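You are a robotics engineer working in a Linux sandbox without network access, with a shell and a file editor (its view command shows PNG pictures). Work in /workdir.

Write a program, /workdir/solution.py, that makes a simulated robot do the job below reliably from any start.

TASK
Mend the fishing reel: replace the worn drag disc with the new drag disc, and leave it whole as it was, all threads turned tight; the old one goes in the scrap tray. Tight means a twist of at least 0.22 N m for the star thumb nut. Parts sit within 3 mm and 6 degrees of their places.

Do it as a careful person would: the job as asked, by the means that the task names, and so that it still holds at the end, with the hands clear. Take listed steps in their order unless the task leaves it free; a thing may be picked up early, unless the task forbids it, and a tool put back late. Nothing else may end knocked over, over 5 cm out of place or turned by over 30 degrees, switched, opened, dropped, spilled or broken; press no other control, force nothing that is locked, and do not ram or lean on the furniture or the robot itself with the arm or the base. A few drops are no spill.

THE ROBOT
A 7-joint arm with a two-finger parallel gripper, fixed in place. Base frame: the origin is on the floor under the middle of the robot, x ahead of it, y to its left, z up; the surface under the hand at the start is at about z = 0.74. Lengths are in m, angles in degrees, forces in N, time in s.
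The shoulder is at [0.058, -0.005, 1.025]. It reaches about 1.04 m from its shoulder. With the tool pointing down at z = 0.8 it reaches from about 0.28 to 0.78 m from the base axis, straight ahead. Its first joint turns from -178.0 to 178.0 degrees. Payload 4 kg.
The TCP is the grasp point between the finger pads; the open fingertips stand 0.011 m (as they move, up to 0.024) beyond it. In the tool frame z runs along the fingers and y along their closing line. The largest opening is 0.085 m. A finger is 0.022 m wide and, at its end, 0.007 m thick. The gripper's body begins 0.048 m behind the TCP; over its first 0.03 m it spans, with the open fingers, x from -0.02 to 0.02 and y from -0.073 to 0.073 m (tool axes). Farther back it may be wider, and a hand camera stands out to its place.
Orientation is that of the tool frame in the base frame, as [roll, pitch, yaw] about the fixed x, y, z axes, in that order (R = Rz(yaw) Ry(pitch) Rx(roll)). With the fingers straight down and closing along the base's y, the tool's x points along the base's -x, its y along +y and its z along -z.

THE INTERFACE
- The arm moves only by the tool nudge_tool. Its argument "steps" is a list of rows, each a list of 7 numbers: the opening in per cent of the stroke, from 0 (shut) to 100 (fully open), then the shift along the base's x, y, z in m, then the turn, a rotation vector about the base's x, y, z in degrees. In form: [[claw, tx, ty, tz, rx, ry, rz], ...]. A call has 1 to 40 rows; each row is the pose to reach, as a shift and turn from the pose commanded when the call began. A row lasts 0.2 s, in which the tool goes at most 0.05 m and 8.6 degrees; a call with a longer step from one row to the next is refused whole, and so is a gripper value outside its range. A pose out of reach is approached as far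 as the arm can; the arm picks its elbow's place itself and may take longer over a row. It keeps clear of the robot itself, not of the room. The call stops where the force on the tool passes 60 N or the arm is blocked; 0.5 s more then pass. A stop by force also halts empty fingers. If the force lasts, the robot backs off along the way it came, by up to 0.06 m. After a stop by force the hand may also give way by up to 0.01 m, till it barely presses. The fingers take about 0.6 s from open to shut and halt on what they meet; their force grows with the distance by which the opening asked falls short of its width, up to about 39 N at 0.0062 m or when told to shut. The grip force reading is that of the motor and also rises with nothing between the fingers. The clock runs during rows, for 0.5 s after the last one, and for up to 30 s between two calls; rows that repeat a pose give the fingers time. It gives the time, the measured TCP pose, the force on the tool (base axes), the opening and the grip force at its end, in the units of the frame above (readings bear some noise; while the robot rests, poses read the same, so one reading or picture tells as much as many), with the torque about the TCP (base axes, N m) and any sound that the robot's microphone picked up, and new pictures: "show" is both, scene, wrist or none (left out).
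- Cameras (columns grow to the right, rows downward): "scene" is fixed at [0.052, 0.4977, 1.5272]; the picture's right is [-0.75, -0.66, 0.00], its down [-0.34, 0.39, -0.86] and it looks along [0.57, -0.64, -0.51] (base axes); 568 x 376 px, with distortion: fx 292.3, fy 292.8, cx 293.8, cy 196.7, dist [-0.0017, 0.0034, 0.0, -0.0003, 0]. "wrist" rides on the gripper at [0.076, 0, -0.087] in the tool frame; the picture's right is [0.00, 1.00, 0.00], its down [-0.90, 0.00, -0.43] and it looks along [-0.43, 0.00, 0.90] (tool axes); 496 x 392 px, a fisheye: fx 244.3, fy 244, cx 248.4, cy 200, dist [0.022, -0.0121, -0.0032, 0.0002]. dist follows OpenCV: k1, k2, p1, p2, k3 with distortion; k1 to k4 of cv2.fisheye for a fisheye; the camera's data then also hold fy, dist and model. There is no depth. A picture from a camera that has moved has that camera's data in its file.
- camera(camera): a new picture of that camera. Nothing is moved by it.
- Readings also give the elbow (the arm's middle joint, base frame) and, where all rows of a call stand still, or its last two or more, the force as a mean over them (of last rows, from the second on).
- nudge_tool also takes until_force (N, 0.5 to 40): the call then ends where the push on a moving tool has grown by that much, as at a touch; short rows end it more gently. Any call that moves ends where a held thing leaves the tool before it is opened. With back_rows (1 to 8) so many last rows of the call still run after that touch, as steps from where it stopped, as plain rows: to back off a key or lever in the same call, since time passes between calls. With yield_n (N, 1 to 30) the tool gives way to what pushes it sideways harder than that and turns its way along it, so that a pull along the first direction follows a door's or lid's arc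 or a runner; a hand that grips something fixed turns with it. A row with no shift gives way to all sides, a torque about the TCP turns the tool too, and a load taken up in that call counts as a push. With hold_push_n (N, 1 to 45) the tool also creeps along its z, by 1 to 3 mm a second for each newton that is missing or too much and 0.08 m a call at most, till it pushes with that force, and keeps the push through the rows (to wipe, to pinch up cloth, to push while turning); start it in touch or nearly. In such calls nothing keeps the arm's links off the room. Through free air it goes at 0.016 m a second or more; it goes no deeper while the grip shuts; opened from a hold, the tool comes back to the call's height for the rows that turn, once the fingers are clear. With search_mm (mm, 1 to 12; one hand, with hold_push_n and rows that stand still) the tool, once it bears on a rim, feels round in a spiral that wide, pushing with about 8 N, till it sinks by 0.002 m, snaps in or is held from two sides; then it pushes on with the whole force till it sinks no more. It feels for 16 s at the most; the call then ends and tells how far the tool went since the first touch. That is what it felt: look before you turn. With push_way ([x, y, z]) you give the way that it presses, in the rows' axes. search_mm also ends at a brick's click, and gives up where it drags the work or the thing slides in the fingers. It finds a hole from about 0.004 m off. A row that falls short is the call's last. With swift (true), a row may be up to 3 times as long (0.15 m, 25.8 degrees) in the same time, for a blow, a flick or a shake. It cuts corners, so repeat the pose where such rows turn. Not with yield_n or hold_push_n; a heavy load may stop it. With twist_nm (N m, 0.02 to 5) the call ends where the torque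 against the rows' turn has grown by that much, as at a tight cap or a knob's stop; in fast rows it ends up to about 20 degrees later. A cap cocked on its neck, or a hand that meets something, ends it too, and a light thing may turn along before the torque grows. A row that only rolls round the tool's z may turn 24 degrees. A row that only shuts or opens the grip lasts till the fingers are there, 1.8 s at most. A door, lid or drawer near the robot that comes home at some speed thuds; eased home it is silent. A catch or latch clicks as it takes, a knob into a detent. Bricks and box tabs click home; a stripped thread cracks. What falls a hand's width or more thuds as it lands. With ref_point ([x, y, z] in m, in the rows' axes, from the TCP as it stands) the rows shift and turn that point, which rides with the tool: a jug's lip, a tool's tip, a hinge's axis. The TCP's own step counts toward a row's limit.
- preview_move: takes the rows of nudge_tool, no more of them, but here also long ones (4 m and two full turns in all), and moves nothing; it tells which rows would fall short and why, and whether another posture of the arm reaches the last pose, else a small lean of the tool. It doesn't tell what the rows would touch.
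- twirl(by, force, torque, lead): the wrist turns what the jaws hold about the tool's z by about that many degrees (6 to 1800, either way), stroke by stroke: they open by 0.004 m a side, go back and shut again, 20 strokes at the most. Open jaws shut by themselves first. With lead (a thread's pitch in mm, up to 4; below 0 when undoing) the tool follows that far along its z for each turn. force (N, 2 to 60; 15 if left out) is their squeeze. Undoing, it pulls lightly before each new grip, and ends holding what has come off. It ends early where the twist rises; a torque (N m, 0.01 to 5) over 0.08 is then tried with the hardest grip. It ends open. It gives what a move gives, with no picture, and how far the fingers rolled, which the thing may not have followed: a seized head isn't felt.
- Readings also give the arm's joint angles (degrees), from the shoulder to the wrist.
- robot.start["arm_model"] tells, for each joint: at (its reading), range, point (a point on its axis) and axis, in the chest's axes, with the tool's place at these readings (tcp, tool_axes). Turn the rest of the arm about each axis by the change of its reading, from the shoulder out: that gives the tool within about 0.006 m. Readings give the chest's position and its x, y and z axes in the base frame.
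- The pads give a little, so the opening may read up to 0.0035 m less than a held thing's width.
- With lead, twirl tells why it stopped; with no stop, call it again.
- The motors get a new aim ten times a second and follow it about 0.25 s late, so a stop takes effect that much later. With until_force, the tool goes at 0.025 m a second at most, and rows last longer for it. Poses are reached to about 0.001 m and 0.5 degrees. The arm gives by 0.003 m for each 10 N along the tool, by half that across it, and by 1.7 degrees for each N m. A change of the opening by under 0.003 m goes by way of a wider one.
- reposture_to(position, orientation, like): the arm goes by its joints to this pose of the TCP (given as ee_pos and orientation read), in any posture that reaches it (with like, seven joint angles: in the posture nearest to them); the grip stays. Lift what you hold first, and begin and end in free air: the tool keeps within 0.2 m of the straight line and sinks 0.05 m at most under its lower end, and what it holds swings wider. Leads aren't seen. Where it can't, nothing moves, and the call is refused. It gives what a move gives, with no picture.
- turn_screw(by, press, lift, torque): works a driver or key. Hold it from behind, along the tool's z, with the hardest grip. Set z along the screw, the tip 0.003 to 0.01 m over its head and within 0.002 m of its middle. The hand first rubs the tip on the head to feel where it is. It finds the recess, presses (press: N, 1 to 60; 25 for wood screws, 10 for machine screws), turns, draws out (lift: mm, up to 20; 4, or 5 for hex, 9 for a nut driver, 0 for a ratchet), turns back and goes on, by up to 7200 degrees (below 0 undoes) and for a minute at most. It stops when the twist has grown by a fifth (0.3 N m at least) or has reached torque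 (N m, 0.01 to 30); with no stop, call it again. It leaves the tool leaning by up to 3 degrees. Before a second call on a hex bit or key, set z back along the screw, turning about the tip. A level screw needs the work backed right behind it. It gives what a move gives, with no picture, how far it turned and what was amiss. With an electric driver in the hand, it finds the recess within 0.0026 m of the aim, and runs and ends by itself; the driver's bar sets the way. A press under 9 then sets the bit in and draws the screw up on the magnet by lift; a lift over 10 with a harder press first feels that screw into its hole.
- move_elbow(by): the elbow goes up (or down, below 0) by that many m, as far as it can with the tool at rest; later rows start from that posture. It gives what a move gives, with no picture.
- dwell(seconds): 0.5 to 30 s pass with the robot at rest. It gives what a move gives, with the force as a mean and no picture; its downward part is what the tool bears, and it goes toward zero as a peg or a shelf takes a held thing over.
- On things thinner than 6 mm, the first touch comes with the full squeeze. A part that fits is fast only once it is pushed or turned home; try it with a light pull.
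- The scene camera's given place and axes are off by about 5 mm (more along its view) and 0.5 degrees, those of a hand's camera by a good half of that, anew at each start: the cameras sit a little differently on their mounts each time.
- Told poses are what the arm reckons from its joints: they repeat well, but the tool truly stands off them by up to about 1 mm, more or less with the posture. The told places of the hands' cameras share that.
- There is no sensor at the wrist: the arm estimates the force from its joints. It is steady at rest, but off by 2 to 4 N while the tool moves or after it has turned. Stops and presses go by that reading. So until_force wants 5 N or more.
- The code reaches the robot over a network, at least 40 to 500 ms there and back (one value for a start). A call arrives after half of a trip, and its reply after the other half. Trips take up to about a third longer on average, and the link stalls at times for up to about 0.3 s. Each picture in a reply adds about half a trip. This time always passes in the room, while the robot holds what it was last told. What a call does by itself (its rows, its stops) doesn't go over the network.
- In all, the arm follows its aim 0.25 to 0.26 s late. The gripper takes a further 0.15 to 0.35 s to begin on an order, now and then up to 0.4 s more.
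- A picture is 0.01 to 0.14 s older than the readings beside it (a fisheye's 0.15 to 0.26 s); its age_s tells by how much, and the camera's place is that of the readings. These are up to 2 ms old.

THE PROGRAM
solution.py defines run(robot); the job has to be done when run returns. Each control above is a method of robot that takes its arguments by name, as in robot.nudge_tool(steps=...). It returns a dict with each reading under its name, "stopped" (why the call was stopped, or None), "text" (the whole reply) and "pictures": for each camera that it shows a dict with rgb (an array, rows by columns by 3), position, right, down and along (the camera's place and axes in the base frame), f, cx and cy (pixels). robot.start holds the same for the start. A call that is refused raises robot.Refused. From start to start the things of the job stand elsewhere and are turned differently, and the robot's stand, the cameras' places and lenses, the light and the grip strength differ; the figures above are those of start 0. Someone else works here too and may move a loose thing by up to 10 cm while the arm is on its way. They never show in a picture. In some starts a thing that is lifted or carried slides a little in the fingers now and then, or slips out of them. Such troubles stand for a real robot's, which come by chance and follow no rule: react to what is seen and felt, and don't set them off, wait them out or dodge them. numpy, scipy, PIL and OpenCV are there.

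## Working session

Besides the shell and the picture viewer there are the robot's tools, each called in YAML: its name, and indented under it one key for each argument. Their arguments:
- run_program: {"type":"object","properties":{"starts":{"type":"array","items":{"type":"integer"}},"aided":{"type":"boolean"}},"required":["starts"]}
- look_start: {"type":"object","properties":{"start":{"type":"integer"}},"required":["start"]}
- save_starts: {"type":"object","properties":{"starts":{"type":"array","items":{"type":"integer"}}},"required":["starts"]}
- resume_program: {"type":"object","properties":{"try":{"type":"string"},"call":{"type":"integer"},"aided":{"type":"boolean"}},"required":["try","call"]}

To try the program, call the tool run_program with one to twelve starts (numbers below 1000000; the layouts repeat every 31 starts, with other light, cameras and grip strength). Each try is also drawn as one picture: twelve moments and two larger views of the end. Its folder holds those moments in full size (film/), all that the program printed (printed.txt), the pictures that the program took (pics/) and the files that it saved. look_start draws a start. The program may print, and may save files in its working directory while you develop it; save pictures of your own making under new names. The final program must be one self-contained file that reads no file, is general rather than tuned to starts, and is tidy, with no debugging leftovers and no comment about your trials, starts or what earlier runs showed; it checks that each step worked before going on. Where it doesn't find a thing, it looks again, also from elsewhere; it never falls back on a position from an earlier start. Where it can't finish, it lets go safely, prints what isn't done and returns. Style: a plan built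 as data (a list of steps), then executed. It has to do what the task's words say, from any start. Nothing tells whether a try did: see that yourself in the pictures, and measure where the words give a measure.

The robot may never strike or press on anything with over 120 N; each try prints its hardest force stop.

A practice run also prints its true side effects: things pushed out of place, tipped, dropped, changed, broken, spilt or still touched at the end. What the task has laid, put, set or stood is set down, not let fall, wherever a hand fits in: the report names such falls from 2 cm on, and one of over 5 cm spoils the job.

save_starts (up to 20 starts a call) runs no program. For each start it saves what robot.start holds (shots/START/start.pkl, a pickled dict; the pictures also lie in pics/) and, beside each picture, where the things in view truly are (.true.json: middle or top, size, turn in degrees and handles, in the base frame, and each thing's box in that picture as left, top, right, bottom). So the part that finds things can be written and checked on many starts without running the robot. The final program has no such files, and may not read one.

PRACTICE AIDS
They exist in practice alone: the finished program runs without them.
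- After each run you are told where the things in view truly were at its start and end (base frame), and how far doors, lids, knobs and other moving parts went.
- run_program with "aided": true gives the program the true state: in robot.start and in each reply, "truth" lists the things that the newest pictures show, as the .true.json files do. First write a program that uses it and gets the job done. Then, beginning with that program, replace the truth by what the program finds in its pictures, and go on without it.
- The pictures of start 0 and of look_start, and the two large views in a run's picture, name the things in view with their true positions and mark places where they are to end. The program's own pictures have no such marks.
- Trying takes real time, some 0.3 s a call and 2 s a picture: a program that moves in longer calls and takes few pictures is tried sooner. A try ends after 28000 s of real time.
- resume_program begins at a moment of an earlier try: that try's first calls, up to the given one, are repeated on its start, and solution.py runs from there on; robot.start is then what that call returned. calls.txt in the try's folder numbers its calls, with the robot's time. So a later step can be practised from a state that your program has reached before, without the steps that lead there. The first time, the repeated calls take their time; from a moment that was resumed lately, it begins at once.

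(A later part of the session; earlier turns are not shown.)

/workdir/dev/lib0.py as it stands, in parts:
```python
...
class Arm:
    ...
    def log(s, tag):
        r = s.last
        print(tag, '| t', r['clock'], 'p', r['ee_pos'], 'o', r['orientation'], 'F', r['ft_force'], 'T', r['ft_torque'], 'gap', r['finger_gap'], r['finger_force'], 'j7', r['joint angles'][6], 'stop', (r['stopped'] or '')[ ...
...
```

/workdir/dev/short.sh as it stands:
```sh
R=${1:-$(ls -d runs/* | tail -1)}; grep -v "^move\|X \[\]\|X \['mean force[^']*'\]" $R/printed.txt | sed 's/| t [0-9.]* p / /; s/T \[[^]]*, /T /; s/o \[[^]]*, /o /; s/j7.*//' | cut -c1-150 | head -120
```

resume_program:
  try: "010_start0"
  call: 336
  aided: true

```text
start 0: the program ran to its end; ended at 848 s after 63 calls; force stops 0; side effects: reel star is still touched; picture: runs/011_start0/film.png
truly, at the start (base frame, m): reel spool middle [0.61, -0.08, 0.799], turned -90.0 degrees; new drag disc middle [0.483, 0.136, 0.744], turned -70.0 degrees; pressure plate middle [0.61, -0.08, 0.826], turned -90.0 degrees; star thumb nut middle [0.61, -0.08, 0.839], turned -90.0 degrees; spindle cap middle [0.61, -0.08, 0.856], turned -90.0 degrees; reel scrap top [0.624, -0.277, 0.744], turned -81.0 degrees
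truly, at the end (base frame, m): reel spool middle [0.61, -0.08, 0.799], turned -90.0 degrees; new drag disc middle [0.61, -0.08, 0.815], turned -73.0 degrees; pressure plate middle [0.61, -0.08, 0.826], turned -97.0 degrees; star thumb nut middle [0.61, -0.08, 0.839], turned -151.0 degrees; spindle cap middle [0.61, -0.08, 0.856], turned -91.0 degrees; worn drag disc middle [0.624, -0.277, 0.748], turned -90.0 degrees; reel scrap top [0.624, -0.277, 0.744], turned -81.0 degrees; scrap tray middle [0.624, -0.277, 0.751], turned -81.0 degrees; reel leaflet middle [0.912, -0.214, 0.873], turned -89.0 degrees; mosquito coil middle [0.645, 0.355, 0.778], turned -90.0 degrees; coil pin middle [0.565, 0.355, 0.768], turned -90.0 degrees; coil rest middle [0.61, 0.355, 0.761], turned -90.0 degrees
.39, -0.44] gap 0.0435 38.1 j7 -12.5 stop 
turn152 | t 831.3 p [0.6095, -0.0804, 0.856] o [-180.0, 0.2, -27.8] F [-3.7, -1.5, 0.6] T [-0.04, 0.33, 0.62] gap 0.0435 38.2 j7 -14.8 stop 
   X ['mean force: [-5.06, -1.1, 1.21]']
turn148 | t 832.6 p [0.6095, -0.0803, 0.8558] o [179.9, -0.1, -31.7] F [-4.9, -1.4, -0.3] T [0.46, -0.81, 0.82] gap 0.044 39.5 j7 -18.2 stop 
   X ['mean force: [-5.18, -1.5, 0.15]']
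turn144 | t 833.9 p [0.61, -0.0808, 0.8553] o [-180.0, 0.1, -36.3] F [-4.0, 0.2, 0.7] T [-0.09, -0.23, 0.47] gap 0.0447 38.3 j7 -22.0 stop 
   X ['mean force: [-4.07, -1.21, 1.07]']
turn140 | t 835.9 p [0.6101, -0.0809, 0.8548] o [-179.9, 0.0, -40.7] F [2.0, -1.5, -5.2] T [0.13, -0.36, 0.7] gap 0.0455 39.2 j7 -25.7 stop 
   X ['mean force: [-0.83, -2.13, -0.34]']
turn136 | t 837.2 p [0.6099, -0.0804, 0.8546] o [-179.8, 0.2, -44.5] F [-3.5, -1.4, -8.2] T [0.14, -0.5, 0.54] gap 0.046 39.0 j7 -28.8 stop 
   X ['mean force: [-2.29, -2.44, -6.16]']
turn132 | t 838.5 p [0.61, -0.0805, 0.8545] o [-179.9, -0.1, -48.8] F [-3.2, -3.3, -7.4] T [0.43, -0.74, 0.27] gap 0.0465 39.2 j7 -32.5 stop 
   X ['mean force: [-2.29, -2.18, -6.99]']
turn128 | t 839.9 p [0.61, -0.0805, 0.8545] o [-179.9, 0.0, -52.8] F [-3.4, -2.9, -4.0] T [0.35, -0.4, 0.09] gap 0.0465 38.4 j7 -35.9 stop 
   X ['mean force: [-1.47, -2.15, -5.82]']
turn124 | t 841.1 p [0.6101, -0.0806, 0.8549] o [-179.9, 0.1, -57.5] F [-3.9, -1.7, -4.2] T [0.25, -0.44, -0.21] gap 0.046 38.8 j7 -39.9 stop 
   X ['mean force: [-2.6, -2.81, -5.85]']
turn120 | t 842.5 p [0.6098, -0.0804, 0.8554] o [-179.8, 0.1, -60.9] F [-2.4, -2.5, -5.9] T [0.48, -0.69, 0.19] gap 0.046 38.5 j7 -42.7 stop 
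   X ['mean force: [-1.85, -3.09, -6.32]']
turn116 | t 843.8 p [0.6098, -0.0804, 0.8559] o [-179.7, 0.1, -64.7] F [-3.1, -1.2, -1.8] T [0.24, -0.52, 0.22] gap 0.0465 38.8 j7 -45.9 stop 
   X ['mean force: [-1.16, -1.71, -2.87]']
turn112 | t 845.1 p [0.6097, -0.0805, 0.8564] o [-179.9, 0.0, -69.1] F [-2.2, -1.9, -1.8] T [0.12, -0.28, 0.2] gap 0.0465 38.7 j7 -49.8 stop 
   X ['mean force: [-2.55, -1.44, -1.77]']
turn108 | t 846.4 p [0.6098, -0.0809, 0.8567] o [-179.8, 0.0, -73.3] F [-1.2, -2.9, -0.5] T [0.27, -0.42, 0.0] gap 0.0465 38.3 j7 -53.3 stop 
   X ['mean force: [-2.32, -2.65, 0.44]']
turn104 | t 847.7 p [0.6098, -0.0808, 0.8572] o [-179.8, 0.0, -77.4] F [-4.6, -3.0, 0.5] T [0.2, -0.84, -0.23] gap 0.046 38.5 j7 -56.8 stop 
   X ['mean force: [-3.38, -3.38, -0.07]']
   T star thumb nut [0.61, -0.08, 0.839] -151.0 0 [0.833, 0.845]
```

```bash
cd /workdir; bash dev/short.sh
```

```text
start  [0.6099, -0.0805, 0.8561] o -25.1] F [-0.6, 0.2, 0.2] T 0.72] gap 0.0435 38.5 
grip  [0.45, -0.1998, 0.7666] o 178.5] F [2.0, 1.3, 1.7] T 0.29] gap 0.016 38.8 
   T spindle cap [0.609, -0.081, 0.881] -91.0 1 [0.873, 0.889]
ins0.003  [0.6132, -0.0809, 0.8831] o 178.4] F [-1.5, 0.4, 0.3] T 0.27] gap 0.016 39.2 
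   X ["stopped in row 16: the force on the tool changed by as much as was asked; the commanded pose now lies on the row's line, as far along as the to
   T spindle cap [0.613, -0.081, 0.864] -91.0 1 [0.856, 0.872]
ins0.002  [0.6111, -0.081, 0.8812] o 178.4] F [2.3, 0.1, 1.7] T 0.15] gap 0.016 39.8 
   X ["stopped in row 16: the force on the tool changed by as much as was asked; the commanded pose now lies on the row's line, as far along as the to
   T spindle cap [0.611, -0.081, 0.862] -91.0 1 [0.855, 0.87]
ins0.001  [0.6107, -0.0807, 0.8763] o 178.4] F [-0.3, 0.0, -0.7] T 0.45] gap 0.016 39.0 
   X ["stopped in row 25: the force on the tool changed by as much as was asked; the commanded pose now lies on the row's line, as far along as the to
   T spindle cap [0.61, -0.08, 0.857] -91.0 1 [0.85, 0.865]
ins0  [0.6101, -0.0809, 0.8762] o 178.4] F [1.0, -1.9, 0.8] T 0.05] gap 0.016 38.9 
   X ["stopped in row 23: the force on the tool changed by as much as was asked; the commanded pose now lies on the row's line, as far along as the to
   T spindle cap [0.61, -0.081, 0.857] -91.0 1 [0.85, 0.865]
press  [0.6102, -0.0809, 0.8762] o 178.4] F [1.1, -2.0, 3.1] T -0.04] gap 0.016 39.1 
   T spindle cap [0.61, -0.081, 0.857] -91.0 1 [0.85, 0.865]
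press  [0.6102, -0.0809, 0.8761] o 178.4] F [0.6, -1.3, 5.1] T -0.04] gap 0.016 38.8 
   T spindle cap [0.61, -0.081, 0.857] -91.0 1 [0.85, 0.865]
press  [0.6104, -0.0809, 0.8761] o 178.4] F [-0.2, -1.5, 5.9] T -0.14] gap 0.016 38.3 
   T spindle cap [0.61, -0.081, 0.857] -91.0 1 [0.849, 0.865]
press  [0.6103, -0.081, 0.876] o 178.5] F [0.2, -1.3, 6.9] T -0.24] gap 0.016 38.7 
   T spindle cap [0.61, -0.081, 0.857] -91.0 1 [0.849, 0.865]
press  [0.6105, -0.081, 0.8759] o 178.4] F [-1.7, -1.2, 9.8] T -0.16] gap 0.016 38.9 
   T spindle cap [0.61, -0.081, 0.857] -91.0 1 [0.849, 0.865]
press  [0.61, -0.0806, 0.8751] o 178.4] F [0.5, -1.5, 10.3] T -0.01] gap 0.016 38.8 
   X ['mean force: [0.57, -1.47, 10.4]', 'heard: snap']
   T spindle cap [0.61, -0.08, 0.856] -91.0 1 [0.848, 0.864]
press  [0.61, -0.0806, 0.8751] o 178.5] F [0.4, -0.5, 12.2] T -0.04] gap 0.016 38.4 
   T spindle cap [0.61, -0.08, 0.856] -91.0 1 [0.848, 0.864]
press  [0.61, -0.0806, 0.8751] o 178.4] F [-2.0, 0.0, 13.5] T -0.14] gap 0.016 38.1 
   T spindle cap [0.61, -0.08, 0.856] -91.0 1 [0.848, 0.864]
   T spindle cap [0.61, -0.08, 0.856] -91.0 0 [0.849, 0.864]
turn152  [0.6095, -0.0804, 0.856] o -27.8] F [-3.7, -1.5, 0.6] T 0.62] gap 0.0435 38.2 
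turn148  [0.6095, -0.0803, 0.8558] o -31.7] F [-4.9, -1.4, -0.3] T 0.82] gap 0.044 39.5 
turn144  [0.61, -0.0808, 0.8553] o -36.3] F [-4.0, 0.2, 0.7] T 0.47] gap 0.0447 38.3 
turn140  [0.6101, -0.0809, 0.8548] o -40.7] F [2.0, -1.5, -5.2] T 0.7] gap 0.0455 39.2 
turn136  [0.6099, -0.0804, 0.8546] o -44.5] F [-3.5, -1.4, -8.2] T 0.54] gap 0.046 39.0 
turn132  [0.61, -0.0805, 0.8545] o -48.8] F [-3.2, -3.3, -7.4] T 0.27] gap 0.0465 39.2 
turn128  [0.61, -0.0805, 0.8545] o -52.8] F [-3.4, -2.9, -4.0] T 0.09] gap 0.0465 38.4 
turn124  [0.6101, -0.0806, 0.8549] o -57.5] F [-3.9, -1.7, -4.2] T -0.21] gap 0.046 38.8 
turn120  [0.6098, -0.0804, 0.8554] o -60.9] F [-2.4, -2.5, -5.9] T 0.19] gap 0.046 38.5 
turn116  [0.6098, -0.0804, 0.8559] o -64.7] F [-3.1, -1.2, -1.8] T 0.22] gap 0.0465 38.8 
turn112  [0.6097, -0.0805, 0.8564] o -69.1] F [-2.2, -1.9, -1.8] T 0.2] gap 0.0465 38.7 
turn108  [0.6098, -0.0809, 0.8567] o -73.3] F [-1.2, -2.9, -0.5] T 0.0] gap 0.0465 38.3 
turn104  [0.6098, -0.0808, 0.8572] o -77.4] F [-4.6, -3.0, 0.5] T -0.23] gap 0.046 38.5 
   T star thumb nut [0.61, -0.08, 0.839] -151.0 0 [0.833, 0.845]
```

```bash
cd /workdir; cat > dev/arm.py <<'EOF'
import numpy as np, cv2, pickle
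from scipy.spatial.transform import Rotation
TABLE=0.74; OPEN=0.085
UP=np.array([0,0,1.0])
def wrap(a,p=360.0): return (a+p/2)%p-p/2
def bearing(p): return np.degrees(np.arctan2(p[1],p[0]))
def along(h): return np.array([np.cos(np.radians(h)),np.sin(np.radians(h)),0.0])
def tool_frame(h, lean=(0,0,0)):
    return Rotation.from_rotvec(lean,degrees=True)*Rotation.from_euler('xyz',[180,0,h+180],degrees=True)
def tip_reach(g): return np.interp(g,[0,.02,.04,.05,.06,.072,.085],[.024,.0241,.0228,.0213,.0192,.0158,.0112])
class Arm:
    def __init__(self, robot):
        self.robot=robot; self.state=robot.start
        self.heading=bearing(self.state['ee_pos'])+180+self.state['joint angles'][6]
        self.gap=min(OPEN,self.state['finger_gap']); self.adopt()
    @property
    def position(self): return np.array(self.state['ee_pos'],float)
    @property
    def frame(self): return Rotation.from_euler('xyz',self.state['orientation'],degrees=True)
    def adopt(self):
        self.aim=self.position; self.sent=self.position; self.sent_frame=self.frame
        off=(self.frame*tool_frame(self.heading).inv()).as_quat()
        self.heading+=wrap(np.degrees(2*np.arctan2(off[2],off[3])))
        self.lean=(self.frame*tool_frame(self.heading).inv()).as_rotvec(degrees=True)
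    def move(self,to=None,heading=None,lean=None,gap=None,step=0.03,turn=8.0,rest=0,free=True,**stops):
        begin=np.r_[self.aim,self.heading,self.lean]
        end=np.r_[self.aim if to is None else to,self.heading if heading is None else heading,self.lean if lean is None else lean]
        if gap is not None: self.gap=gap
        way=end-begin
        n=max(1,int(np.ceil(max(np.linalg.norm(way[:3])/step,(abs(way[3])+np.linalg.norm(way[4:]))/turn)-1e-6)))
        path=[begin+way*min(i,n)/n for i in range(1,n+rest+1)]
        per=min(40,int(175/max(abs(way[3])/n,1)))
        for i in range(0,len(path),per):
            leg=path[i:i+per]
            rows=[[100*self.gap/OPEN,*(p[:3]-self.sent),*(tool_frame(p[3],p[4:])*self.sent_frame.inv()).as_rotvec(degrees=True)] for p in leg]
            self.state=self.robot.nudge_tool(steps=np.array(rows).tolist(),**stops)
            if self.state['stopped']:
                if "row's line" in self.state['stopped'] and np.abs(way[3:]).max()<0.5:
                    u=way[:3]/np.linalg.norm(way[:3])
                    self.aim=self.sent=begin[:3]+u*((self.position-begin[:3])@u)
                    self.sent_frame=tool_frame(self.heading,self.lean)
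                else: self.adopt()
                return False
            self.aim,self.heading,self.lean=leg[-1][:3],leg[-1][3],leg[-1][4:]
            self.sent,self.sent_frame=self.aim,tool_frame(self.heading,self.lean)
        if free: self.trim(0.3)
        return True
    def trim(self,g):
        self.sent=self.sent+g*(self.position-self.sent)
        self.sent_frame=Rotation.from_rotvec(g*(self.frame*self.sent_frame.inv()).as_rotvec())*self.sent_frame
EOF
cat > dev/spy.py <<'EOF'

import pickle, sys
class Spy:
    """Practice only: logs the calls and stores the pictures."""
    def __init__(s, robot):
        s.r=robot; s.start=robot.start; s.Refused=robot.Refused; s.truth={}; s.n=0; s.last=robot.start; s.take(robot.start)
        s.log=open('log.txt','w')
    def take(s,rep):
        for t in rep.get('truth') or []: s.truth[t['name']]=t
    def say(s,*a):
        print(*a,file=s.log,flush=True)
    def __getattr__(s,name):
        def call(**kw):
            f=sys._getframe(1); st=[]
            while f and f.f_code.co_name not in('run','<module>'): st.append(f.f_code.co_name); f=f.f_back
            rep=getattr(s.r,name)(**kw); s.n+=1; s.take(rep)
            if name=='camera':
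                d=dict(rep['pictures'][kw['camera']]); d.update(truth=rep.get('truth'),known=dict(s.truth),stack=st[::-1],state={k:s.last[k] for k in('ee_pos','orientation','finger_gap')},tag=getattr(s,'tag',''))
                pickle.dump(d,open(f'v{s.n:04d}.pkl','wb')); s.say(s.n,'PIC','>'.join(st[::-1]),s.tag)
            elif 'ee_pos' in rep:
                s.last=r=rep
                keys=('clock','ee_pos','orientation','ft_','finger_','joint','elbow','chest','mean force')
                s.say(s.n,'>'.join(st[::-1]),'t',r['clock'],r['ee_pos'],r['orientation'],'F',r['ft_force'],'T',r['ft_torque'][2],'g',r['finger_gap'],r['finger_force'],'j',r['joint angles'][2],r['joint angles'][6],[l[:110] for l in r['text'].split('\n') if not l.startswith(keys)] or '')
            return rep
        return call
    tag=''
EOF
cat dev/arm.py dev/spy.py > solution.py; cat >> solution.py <<'EOF'

def run(robot):
    R=Spy(robot); a=Arm(R); T=R.truth
    def pic(tag): R.tag=tag; R.camera(camera='wrist')
    def C(n): return np.array(T[n].get('centre',T[n].get('top')))
    def at(p,z): return np.array([p[0],p[1],z])
    def inhand(n,tag):
        pic(tag+':'+n); d=a.frame.inv().apply(C(n)-a.position)*1000
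        R.say('   INHAND',tag,n,d.round(1),'tilt',T[n]['tilt'],'yaw',round(wrap(T[n]['yaw']-a.heading)),'gap',a.state['finger_gap'], T[n]['centre'])
        if a.state['finger_gap']<0.005: raise RuntimeError('lost '+n+' '+tag+str(T[n]))
    c=C('reel spool'); H=T['reel spool']['yaw']+270
    def head(p,h,per=180,pref=None):
        b=bearing(p); hs=[h+k*per for k in range(-20,20) if 0<=h+k*per-b<=360]
        return min(hs,key=lambda h:abs(h-b-180)+1e5*max(0,0.10-np.linalg.norm((p-0.076*along(h)-c)[:2])))
    a.move(at(c-0.1*along(bearing(c)),1.1),heading=bearing(c)+180); pic('survey')
    a.move(at(c,1.0),heading=H); pic('cal')
    for dh,z in((-120,.97),(-120,.89),(120,.89),(120,.97),(0,.89)):
        a.move(at(c,z),heading=H+dh); pic('cal')
    spots=[]
    for k in range(3):
        G=[c+u*along(H)+v*along(H+90) for u in np.arange(-.02,.22,.01) for v in np.arange(-.25,.25,.01)]
        G=[g for g in G if np.linalg.norm((g-c)[:2])>.15 and .38<np.linalg.norm(g[:2])<.72 and np.linalg.norm((g-C('new drag disc'))[:2])>.08 and np.linalg.norm((g-C('reel scrap'))[:2])>.13 and all(np.linalg.norm(g-s)>.08 for s in spots)]
        spots.append(min(G,key=lambda g:np.linalg.norm(g-c)+0.2*np.linalg.norm(g[:2])))
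    def put(n,p,z,w):
        inhand(n,'lifted')
        a.move(at(p,.895),heading=head(p,a.heading)); inhand(n,'carried')
        a.move(at(p,z+.012)); inhand(n,'low')
        a.move(at(p,z-.006),step=.001,until_force=5)
        a.move(gap=w+.014); a.move(at(p,.895)); pic('placed:'+n)
    def fetch(n,dz,w,per=180):
        a.move(at(C(n),.97),gap=OPEN); pic('over:'+n); p=C(n)
        h=head(p,T[n]['yaw'],60) if per==60 else head(p,bearing(p-c) if np.linalg.norm((p-c)[:2])<.14 else H)
        a.move(at(p,.895),heading=h,gap=w+.016); a.move(at(p,.80)); pic('near:'+n)
        if np.linalg.norm(C(n)-p)>.003: R.say('   MOVED',n,p,C(n)); a.move(at(p,.895)); return fetch(n,dz,w,per)
        a.move(at(p,TABLE+dz)); a.move(gap=0); inhand(n,'gripped')
        a.move(at(p,.895)); inhand(n,'raised')
        a.move(at(c,.895),heading=H); a.move(at(c,.889)); inhand(n,'above')
        off=C(n)-a.position
        return off
    def insert(n,z,off):
        for dx in (0,.0015,-.0015,.003,-.003):
            p=c+dx*along(H)-along(H)*(along(H)@off)*(np.linalg.norm(off[:2])>.002)
            a.move(at(p,.888),step=.005); a.move(at(p,z-.006),step=.0015,until_force=5)
            inhand(n,'inserted')
            if C(n)[2]-off[2]<z+.003: return
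        raise RuntimeError('no insert')
    try:
        a.move(gap=.035); a.move(at(c,.8755)); a.move(gap=0,free=False); inhand('spindle cap','gripped')
        c=c+along(H+90)*(along(H+90)@(a.position-c))
        a.move(at(c,.895),step=.002); put('spindle cap',spots[0],.767,.016)
        a.move(at(c,.895),heading=H-90,gap=.06); pic('nut'); z=.8565
        for k in range(16):
            a.move(at(c,z)); a.move(gap=0,free=False)
            if k==0: c=c+along(H)*(along(H)@(a.position-c)); R.say('   AXIS',c)
            z+=.0006
            a.move(at(c,z),heading=H+90,free=False); a.move(at(c,z+.003),free=False)
            if a.position[2]-z>.002: break
            a.move(at(c,z),gap=.058); a.move(heading=H-90)
        inhand('star thumb nut','gripped')
        a.move(at(c,.895),step=.004); put('star thumb nut',spots[1],.7635,.046)
        a.move(at(c,.895),heading=H,gap=.04); pic('plate'); a.move(at(c,.85)); a.move(gap=0); inhand('pressure plate','gripped')
        a.move(at(c,.895),step=.004); put('pressure plate',spots[2],.77,.024)
        a.move(at(C('reel scrap'),.97),gap=OPEN); pic('tray')
        a.move(at(c,.895),heading=H,gap=.052); pic('worn'); a.move(at(c,.8345)); a.move(gap=0); inhand('worn drag disc','gripped')
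        a.move(at(c,.895),step=.004); put('worn drag disc',C('reel scrap'),.768,.036)
        insert('new drag disc',.836,fetch('new drag disc',.025,.038)); a.move(gap=.052); a.move(at(c,.895)); pic('on:new drag disc')
        insert('pressure plate',.85,fetch('pressure plate',.03,.024)); a.move(gap=.04); a.move(at(c,.895)); pic('on:pressure plate')
        insert('star thumb nut',.8635,fetch('star thumb nut',.0238,.046,60))
        z=a.position[2]-.001; total=0
        for k in range(30):
            a.move(at(c,z),gap=.0397,free=False); h0=a.heading
            ok=a.move(at(c,z-.0012*(h0-H+60)/360),heading=H-60,turn=4.5,twist_nm=.45,free=False)
            total+=h0-a.heading; z-=.0012*(h0-a.heading)/360
            if not ok:
                for j in range(8):
                    if a.state['finger_gap']>.0442: break
                    a.move(heading=a.heading-3,free=False,rest=2); total+=3
            R.say('   TOTAL',total)
            if a.state['finger_gap']>.0442: break
            if ok: a.move(gap=.058); a.move(heading=H+120)
        a.move(gap=.06); pic('nutopen'); a.move(at(c,.895)); pic('on:star thumb nut'); R.say('   NUT',T['star thumb nut'])
        insert('spindle cap',.876,fetch('spindle cap',.0265,.016))
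        a.move(a.aim-[0,0,.012],step=.001,until_force=16); a.move(gap=.035); a.move(at(c,.895)); pic('on:spindle cap')
        print('done')
    except RuntimeError as e:
        print(e); R.say('   LOST',e)
        a.move(at(a.aim,.97),gap=OPEN); pic('lost')
EOF
cp solution.py dev/aided1.py
```

```text
(no output)
```

run_program:
  starts: [1,2,3,4]
  aided: true

```text
start 1: the program ran to its end; ended at 658 s after 329 calls; force stops 0; side effects: none; picture: runs/012_start1/film.png
truly, at the start (base frame, m): reel spool middle [0.488, 0.445, 0.799], turned -45.0 degrees; new drag disc middle [0.373, 0.561, 0.744], turned -2.0 degrees; pressure plate middle [0.488, 0.445, 0.826], turned -45.0 degrees; star thumb nut middle [0.488, 0.445, 0.839], turned -45.0 degrees; spindle cap middle [0.488, 0.445, 0.856], turned -45.0 degrees; worn drag disc middle [0.488, 0.445, 0.815], turned -45.0 degrees; reel scrap top [0.642, 0.291, 0.744], turned -78.0 degrees
truly, at the end (base frame, m): reel spool middle [0.488, 0.445, 0.799], turned -45.0 degrees; new drag disc middle [0.487, 0.445, 0.815], turned -2.0 degrees; pressure plate middle [0.488, 0.445, 0.826], turned -45.0 degrees; star thumb nut middle [0.488, 0.445, 0.839], turned 81.0 degrees; spindle cap middle [0.488, 0.445, 0.856], turned -45.0 degrees; worn drag disc middle [0.642, 0.29, 0.748], turned -45.0 degrees; reel scrap top [0.642, 0.291, 0.744], turned -78.0 degrees; scrap tray middle [0.642, 0.291, 0.751], turned -78.0 degrees; reel leaflet middle [0.774, 0.529, 0.873], turned -42.0 degrees
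done

start 2: the program ran to its end; ended at 638 s after 330 calls; force stops 0; side effects: none; picture: runs/012_start2/film.png
truly, at the start (base frame, m): reel spool middle [0.594, 0.34, 0.799], turned -45.0 degrees; new drag disc middle [0.537, 0.486, 0.744], turned -51.0 degrees; pressure plate middle [0.594, 0.34, 0.826], turned -45.0 degrees; star thumb nut middle [0.594, 0.34, 0.839], turned -45.0 degrees; spindle cap middle [0.594, 0.34, 0.856], turned -45.0 degrees; worn drag disc middle [0.594, 0.34, 0.815], turned -45.0 degrees; reel scrap top [0.626, 0.179, 0.744], turned -43.0 degrees
truly, at the end (base frame, m): reel spool middle [0.594, 0.34, 0.799], turned -45.0 degrees; new drag disc middle [0.594, 0.34, 0.815], turned -51.0 degrees; pressure plate middle [0.594, 0.339, 0.826], turned -45.0 degrees; star thumb nut middle [0.594, 0.34, 0.839], turned -102.0 degrees; spindle cap middle [0.594, 0.34, 0.856], turned -45.0 degrees; worn drag disc middle [0.626, 0.179, 0.748], turned -45.0 degrees; reel scrap top [0.626, 0.179, 0.744], turned -43.0 degrees; scrap tray middle [0.626, 0.179, 0.751], turned -43.0 degrees; reel leaflet middle [0.85, 0.442, 0.873], turned -40.0 degrees
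done

start 3: the program ran to its end; ended at 737 s after 326 calls; force stops 0; side effects: none; picture: runs/012_start3/film.png
truly, at the start (base frame, m): reel spool middle [0.18, 0.61, 0.799], turned 0.0 degrees; new drag disc middle [0.151, 0.432, 0.744], turned 126.0 degrees; pressure plate middle [0.18, 0.61, 0.826], turned 0.0 degrees; star thumb nut middle [0.18, 0.61, 0.839], turned 0.0 degrees; spindle cap middle [0.18, 0.61, 0.856], turned 0.0 degrees; worn drag disc middle [0.18, 0.61, 0.815], turned 0.0 degrees; reel scrap top [0.328, 0.513, 0.744], turned 5.0 degrees
truly, at the end (base frame, m): reel spool middle [0.18, 0.61, 0.799], turned 0.0 degrees; new drag disc middle [0.18, 0.611, 0.815], turned 127.0 degrees; pressure plate middle [0.18, 0.611, 0.826], turned 0.0 degrees; star thumb nut middle [0.18, 0.61, 0.839], turned -175.0 degrees; spindle cap middle [0.18, 0.61, 0.856], turned 0.0 degrees; worn drag disc middle [0.328, 0.513, 0.748], turned 0.0 degrees; reel scrap top [0.328, 0.513, 0.744], turned 5.0 degrees; scrap tray middle [0.328, 0.513, 0.751], turned 5.0 degrees; reel leaflet middle [0.228, 0.922, 0.873], turned -9.0 degrees
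done

start 4: the program ran to its end; ended at 311 s after 157 calls; force stops 0; side effects: none; picture: runs/012_start4/film.png
truly, at the start (base frame, m): reel spool middle [0.61, -0.18, 0.799], turned -90.0 degrees; new drag disc middle [0.398, -0.216, 0.744], turned 124.0 degrees; pressure plate middle [0.61, -0.18, 0.826], turned -90.0 degrees; star thumb nut middle [0.61, -0.18, 0.839], turned -90.0 degrees; spindle cap middle [0.61, -0.18, 0.856], turned -90.0 degrees; worn drag disc middle [0.61, -0.18, 0.815], turned -90.0 degrees; reel scrap top [0.625, -0.418, 0.744], turned -110.0 degrees; coil pin middle [0.565, 0.255, 0.768], turned -90.0 degrees; mosquito coil middle [0.645, 0.255, 0.778], turned -90.0 degrees; coil rest middle [0.61, 0.255, 0.761], turned -90.0 degrees
truly, at the end (base frame, m): reel spool middle [0.61, -0.18, 0.799], turned -90.0 degrees; new drag disc middle [0.398, -0.216, 0.744], turned 124.0 degrees; pressure plate middle [0.504, -0.243, 0.746], turned 154.0 degrees; star thumb nut middle [0.489, -0.08, 0.746], turned -90.0 degrees; spindle cap middle [0.457, -0.16, 0.747], turned 90.0 degrees; worn drag disc middle [0.61, -0.18, 0.815], turned -90.0 degrees; reel scrap top [0.625, -0.418, 0.744], turned -110.0 degrees; scrap tray middle [0.625, -0.418, 0.751], turned -110.0 degrees
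lost pressure plate carried{'name': 'pressure plate', 'centre': [0.504, -0.243, 0.746], 'size': [0.038, 0.036, 0.013], 'yaw': 154.0, 'tilt': 0, 'foot_top_z': [0.74, 0.753]}
```

```bash
cd /workdir; cat > dev/slides.py <<'EOF'
import sys,re,numpy as np
for R in sys.argv[1:]:
    print(R); prev=None
    for l in open(R+'/log.txt'):
        m=re.match(r'\s+INHAND (\w+) (.*) \[(.*)\] tilt (\S+) yaw (\S+) gap (\S+)',l)
        if m:
            v=np.array([float(x) for x in m[3].split()]+[float(m[4]),float(m[5])])
            if m[1]!='gripped' and (np.abs(v-prev)>[1.3,1.3,1.3,1.5,2.5]).any(): print('  ',m[1],m[2],prev,'->',v,m[6])
            prev=v
        elif re.match(r'\s+(MOVED|LOST|NUT)',l) or 'heard' in l and 'pop' not in l and 'snap' not in l or 'left' in l: print('  ',l.strip()[:260])
        elif 'TOTAL' in l: tot=l
EOF
python3 dev/slides.py $(ls -d runs/* | tail -4)
```

```text
runs/012_start1
   inserted star thumb nut [  -0.     1.1   17.     2.  -120. ] -> [  -0.5    1.2   18.     0.  -120. ] 0.0431
   NUT {'name': 'star thumb nut', 'centre': [0.488, 0.445, 0.839], 'size': [0.046, 0.043, 0.012], 'yaw': 81.0, 'tilt': 0, 'foot_top_z': [0.833, 0.845]}
runs/012_start2
   carried spindle cap [-0.4 -0.8 19.   1.  90. ] -> [-1.   0.7 18.9  0.  90. ] 0.0161
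   inserted star thumb nut [-1.3 -0.1 17.7  2.  60. ] -> [-0.7 -0.2 18.7  0.  60. ] 0.0431
   NUT {'name': 'star thumb nut', 'centre': [0.594, 0.34, 0.839], 'size': [0.046, 0.043, 0.012], 'yaw': -102.0, 'tilt': 0, 'foot_top_z': [0.833, 0.845]}
runs/012_start3
   low star thumb nut [-5.00e-01  1.00e-01  1.67e+01  0.00e+00 -1.80e+02] -> [  -0.6   -0.3   18.7    0.  -180. ] 0.0432
   low pressure plate [ 0.5 -1.  24.1  1.  91. ] -> [-1.2 -0.7 24.9  1.  90. ] 0.024
   inserted star thumb nut [ -0.    0.2  17.1   2.  -60. ] -> [  0.2  -0.1  16.9   0.  -60. ] 0.0432
   NUT {'name': 'star thumb nut', 'centre': [0.18, 0.61, 0.839], 'size': [0.046, 0.043, 0.012], 'yaw': -175.0, 'tilt': 0, 'foot_top_z': [0.833, 0.845]}
runs/012_start4
   carried spindle cap [ 0.4  0.2 18.8  0.  90. ] -> [ 2.4 -0.2 19.1  0.  90. ] 0.0159
   carried star thumb nut [   0.2   -0.7   17.4    1.  -180. ] -> [  -0.4    1.7   13.     0.  -180. ] 0.0432
   154 put>move t 308.5 [0.4859, -0.2568, 0.8958] [179.9, 0.4, -171.9] F [0.3, 0.5, -1.3] T -0.27 g 0.0 30.5 j 37.8 -119.1 ['heard: thud', 'stopped in row 22: the held thing left the tool; the commanded pose is now the measured one']
   carried pressure plate [-0.8  0.1 23.5  0.  90. ] -> [-18.8  10.9 150.    0.  146. ] 0.0
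   LOST lost pressure plate carried{'name': 'pressure plate', 'centre': [0.504, -0.243, 0.746], 'size': [0.038, 0.036, 0.013], 'yaw': 154.0, 'tilt': 0, 'foot_top_z': [0.74, 0.753]}
```

```bash
cd /workdir; for s in 1 2 3; do grep -B14 "nutopen" runs/012_start$s/log.txt | sed 's/t [0-9.]* \[[^]]*, /z /; s/\] \[[^]]*, / o /; s/F \[[^]]*, /F /' | cut -c1-130; grep -c "torque grew" runs/012_start$s/log.txt; grep AXIS runs/012_start$s/log.txt; grep "insert>" runs/012_start$s/log.txt | grep -c stopped; grep snap runs/012_start$s/log.txt | cut -c1-300; done; grep "TOTAL" -B1 runs/012_start1/log.txt | grep move | sed 's/t [0-9.]* \[[^]]*, /z /; s/\] \[[^]]*, / o /' | cut -c1-130
```

```text
294 move z 0.857 o 157.4] F 3.6] T 0.17 g 0.0577 0.1 j -5.7 108.4 
295 move z 0.8571 o 165.1] F 4.8] T 0.05 g 0.0577 0.1 j -7.5 114.9 
296 move z 0.8572 o 165.0] F 4.6] T 0.17 g 0.0431 10.1 j -7.6 115.0 
297 move z 0.8563 o -5.9] F -3.6] T -0.13 g 0.0431 10.2 j 30.5 -36.7 
298 move z 0.8563 o -15.3] F 0.2] T -0.25 g 0.0431 10.3 j 32.3 -45.3 
   TOTAL 2040.0
299 move z 0.8562 o -15.3] F -0.1] T -0.3 g 0.0577 0.0 j 32.3 -45.3 
300 move z 0.8563 o 157.1] F 3.0] T -0.04 g 0.0577 0.0 j -6.4 107.9 
301 move z 0.8556 o 164.8] F 2.8] T 0.0 g 0.0577 0.1 j -8.3 114.6 
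302 move z 0.8559 o 165.2] F 2.8] T 0.04 g 0.0431 10.1 j -8.3 114.8 
303 move z 0.8555 o -5.4] F -3.4] T 0.03 g 0.0459 17.5 j 30.8 -36.2 
304 move z 0.8556 o -14.5] F 0.6] T 0.26 g 0.0465 17.0 j 32.5 -44.4 
   TOTAL 2220.0
305 move z 0.8556 o -15.0] F 0.7] T -0.09 g 0.0605 0.1 j 32.6 -44.9 
306 PIC pic nutopen
0
   AXIS [0.4872 0.4457 0.799 ]
4
326 move t 655.4 [0.4862, 0.4449, 0.8744] [-179.9, 0.0, 45.0] F [0.4, 0.1, -0.3] T -0.04 g 0.0161 27.1 j 18.9 8.1 ['heard: snap', 'stopped in row 12: the force on the tool changed by as much as was asked; the commanded pose now lies on the r']
295 move z 0.8574 o 157.4] F -1.4] T 0.1 g 0.0576 0.0 j -0.4 124.7 
296 move z 0.8571 o 164.9] F -0.1] T 0.09 g 0.0576 0.1 j -2.2 131.4 
297 move z 0.8571 o 164.8] F -0.4] T 0.07 g 0.0436 11.6 j -2.1 131.4 
298 move z 0.8568 o -6.1] F 0.4] T -0.1 g 0.0436 11.5 j 34.9 -22.2 
299 move z 0.8567 o -15.1] F -1.1] T -0.05 g 0.0436 11.3 j 36.5 -30.5 
   TOTAL 2040.0
300 move z 0.8567 o -15.1] F -0.7] T 0.01 g 0.0576 0.1 j 36.5 -30.5 
301 move z 0.8565 o 157.2] F -1.0] T 0.13 g 0.0576 0.0 j -0.1 124.9 
302 move z 0.8572 o 164.8] F 0.2] T 0.14 g 0.0576 0.1 j -2.0 131.6 
303 move z 0.8573 o 164.8] F 1.0] T 0.11 g 0.0436 11.9 j -1.9 131.4 
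304 move z 0.8567 o -5.5] F -0.5] T 0.15 g 0.0464 21.3 j 35.1 -21.3 
305 move z 0.8569 o -14.1] F -0.2] T 0.44 g 0.046 20.6 j 36.7 -29.5 
   TOTAL 2220.0
306 move z 0.857 o -14.9] F -1.8] T 0.04 g 0.0601 0.1 j 36.9 -30.3 
307 PIC pic nutopen
0
   AXIS [0.59385 0.33945 0.799  ]
4
327 move t 635.1 [0.5936, 0.339, 0.8745] [179.9, 0.0, 45.1] F [-0.3, -0.4, 1.4] T -0.07 g 0.0161 38.8 j 22.7 23.0 ['heard: snap', 'stopped in row 12: the force on the tool changed by as much as was asked; the commanded pose now lies on the r']
292 move z 0.8551 o 29.8] F 0.6] T -0.11 g 0.0584 0.0 j 0.0 -49.2 
293 move z 0.8557 o -157.7] F -2.9] T 0.04 g 0.0584 0.1 j -38.3 104.9 
294 move z 0.856 o -150.0] F -2.6] T 0.15 g 0.0584 0.1 j -39.9 112.0 
295 move z 0.8558 o -149.9] F -3.2] T 0.13 g 0.0432 11.1 j -39.9 112.2 
296 move z 0.8552 o 39.2] F 3.5] T -0.15 g 0.0432 11.5 j -2.3 -40.6 
297 move z 0.8551 o 30.1] F 0.7] T 0.08 g 0.0432 10.9 j -0.3 -48.6 
   TOTAL 2040.0
298 move z 0.8551 o 30.1] F 1.3] T 0.09 g 0.0584 0.0 j -0.3 -48.6 
299 move z 0.8553 o -157.9] F -1.7] T 0.07 g 0.0584 0.0 j -38.2 104.8 
300 move z 0.8551 o -149.9] F -2.3] T -0.1 g 0.0584 0.0 j -39.7 112.0 
301 move z 0.8551 o -150.0] F -2.2] T -0.1 g 0.0432 11.3 j -39.7 111.9 
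302 move z 0.8539 o 52.3] F 1.6] T -0.06 g 0.046 20.8 j -5.3 -29.1 ['stopped in row 36: the torque grew by the amount asked; the c
   TOTAL 2197.7
303 move z 0.8539 o 52.6] F 1.7] T 0.08 g 0.0604 0.1 j -5.4 -28.8 
304 PIC pic nutopen
1
   AXIS [0.1801 0.6101 0.799 ]
4
323 move t 733.5 [0.1803, 0.6097, 0.8752] [-179.8, -0.2, 90.1] F [-1.0, 0.2, 1.5] T -0.15 g 0.016 38.1 j -15.4 4.3 ['heard: snap', 'stopped in row 12: the force on the tool changed by as much as was asked; the commanded pose now lies on the r']
232 move z 0.8636 o -15.3] F [0.4, -0.8, 2.0] T -0.01 g 0.0431 10.0 j 31.9 -45.9 
238 move z 0.8616 o -14.9] F [0.1, 0.1, 0.1] T 0.02 g 0.0431 10.1 j 32.6 -45.1 
244 move z 0.8617 o -15.0] F [-0.1, 0.1, -0.2] T -0.06 g 0.0431 10.8 j 33.0 -44.8 
250 move z 0.8609 o -15.1] F [-0.5, -0.3, -0.3] T 0.02 g 0.0431 10.5 j 33.2 -44.9 
256 move z 0.8606 o -15.1] F [0.6, 0.3, 1.3] T 0.02 g 0.0431 10.2 j 32.1 -45.3 
262 move z 0.86 o -15.2] F [-0.2, 0.7, 0.1] T -0.11 g 0.0431 11.0 j 32.2 -45.3 
268 move z 0.8591 o -14.8] F [0.4, 0.5, 1.0] T -0.02 g 0.0431 10.7 j 32.9 -44.6 
274 move z 0.8586 o -14.8] F [-1.0, -0.2, 0.6] T -0.08 g 0.0431 10.2 j 33.2 -44.5 
280 move z 0.8579 o -14.9] F [-0.6, 0.9, 0.4] T 0.02 g 0.0431 10.3 j 33.5 -44.5 
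286 move z 0.8572 o -15.1] F [0.4, 0.0, -1.1] T -0.14 g 0.0437 10.7 j 32.6 -45.2 
292 move z 0.8569 o -14.9] F [0.3, -0.1, 0.6] T -0.02 g 0.0431 10.0 j 33.0 -44.7 
298 move z 0.8563 o -15.3] F [0.4, -0.3, 0.2] T -0.25 g 0.0431 10.3 j 32.3 -45.3 
304 move z 0.8556 o -14.5] F [0.6, -0.7, 0.6] T 0.26 g 0.0465 17.0 j 32.5 -44.4 
```

```bash
cd /workdir; cat dev/arm.py dev/spy.py > solution.py; cat >> solution.py <<'EOF'

def run(robot):
    R=Spy(robot); a=Arm(R); T=R.truth
    def pic(tag): R.tag=tag; R.camera(camera='wrist')
    def C(n): return np.array(T[n].get('centre',T[n].get('top')))
    def at(p,z): return np.array([p[0],p[1],z])
    n='new drag disc'
    c=C('reel spool'); H=T['reel spool']['yaw']+270
    home=C(n); h=bearing(home-c)+180; h=h+360*np.round((bearing(home)+180-h)/360)
    if np.linalg.norm((home-c)[:2])>.19: h=H
    a.move(at(home,1.05),heading=h); a.move(at(home,.97)); pic('over:'+n); home=C(n)
    for k in range(9):
        p=C(n)
        a.move(at(p,a.aim[2]),gap=.056); a.move(at(p,.765)); a.move(gap=0)
        legs=[at(p,.895),at(home+.7*(c-home),.895),at(home,.895),at(home,.775)]
        for i,q in enumerate(legs):
            t0=a.state['clock']; p0=a.aim
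            if not a.move(q) or a.state['finger_gap']<.005:
                print(k,'slip leg',i,'after',round(np.linalg.norm(a.aim-p0),3),end=' '); break
        if a.state['finger_gap']<.005:
            a.move(at(a.aim,.97),gap=OPEN); pic('lost'); print((C(n)-a.aim)[:2].round(3),C(n)[2],T[n]['tilt'])
            if C(n)[2]>.746: return
            continue
        pic('low:'+n); d=a.frame.inv().apply(C(n)-a.position)*1000-[0,0,20.5]
        if np.abs(d).max()>1.7 or 2<T[n]['tilt']<178: print(k,'slide',d.round(1),T[n]['tilt'])
        a.move(at(home,.755),step=.002,until_force=5); a.move(gap=.056); a.move(at(home,.79))
    print('F',)
EOF
```

```text
(no output)
```

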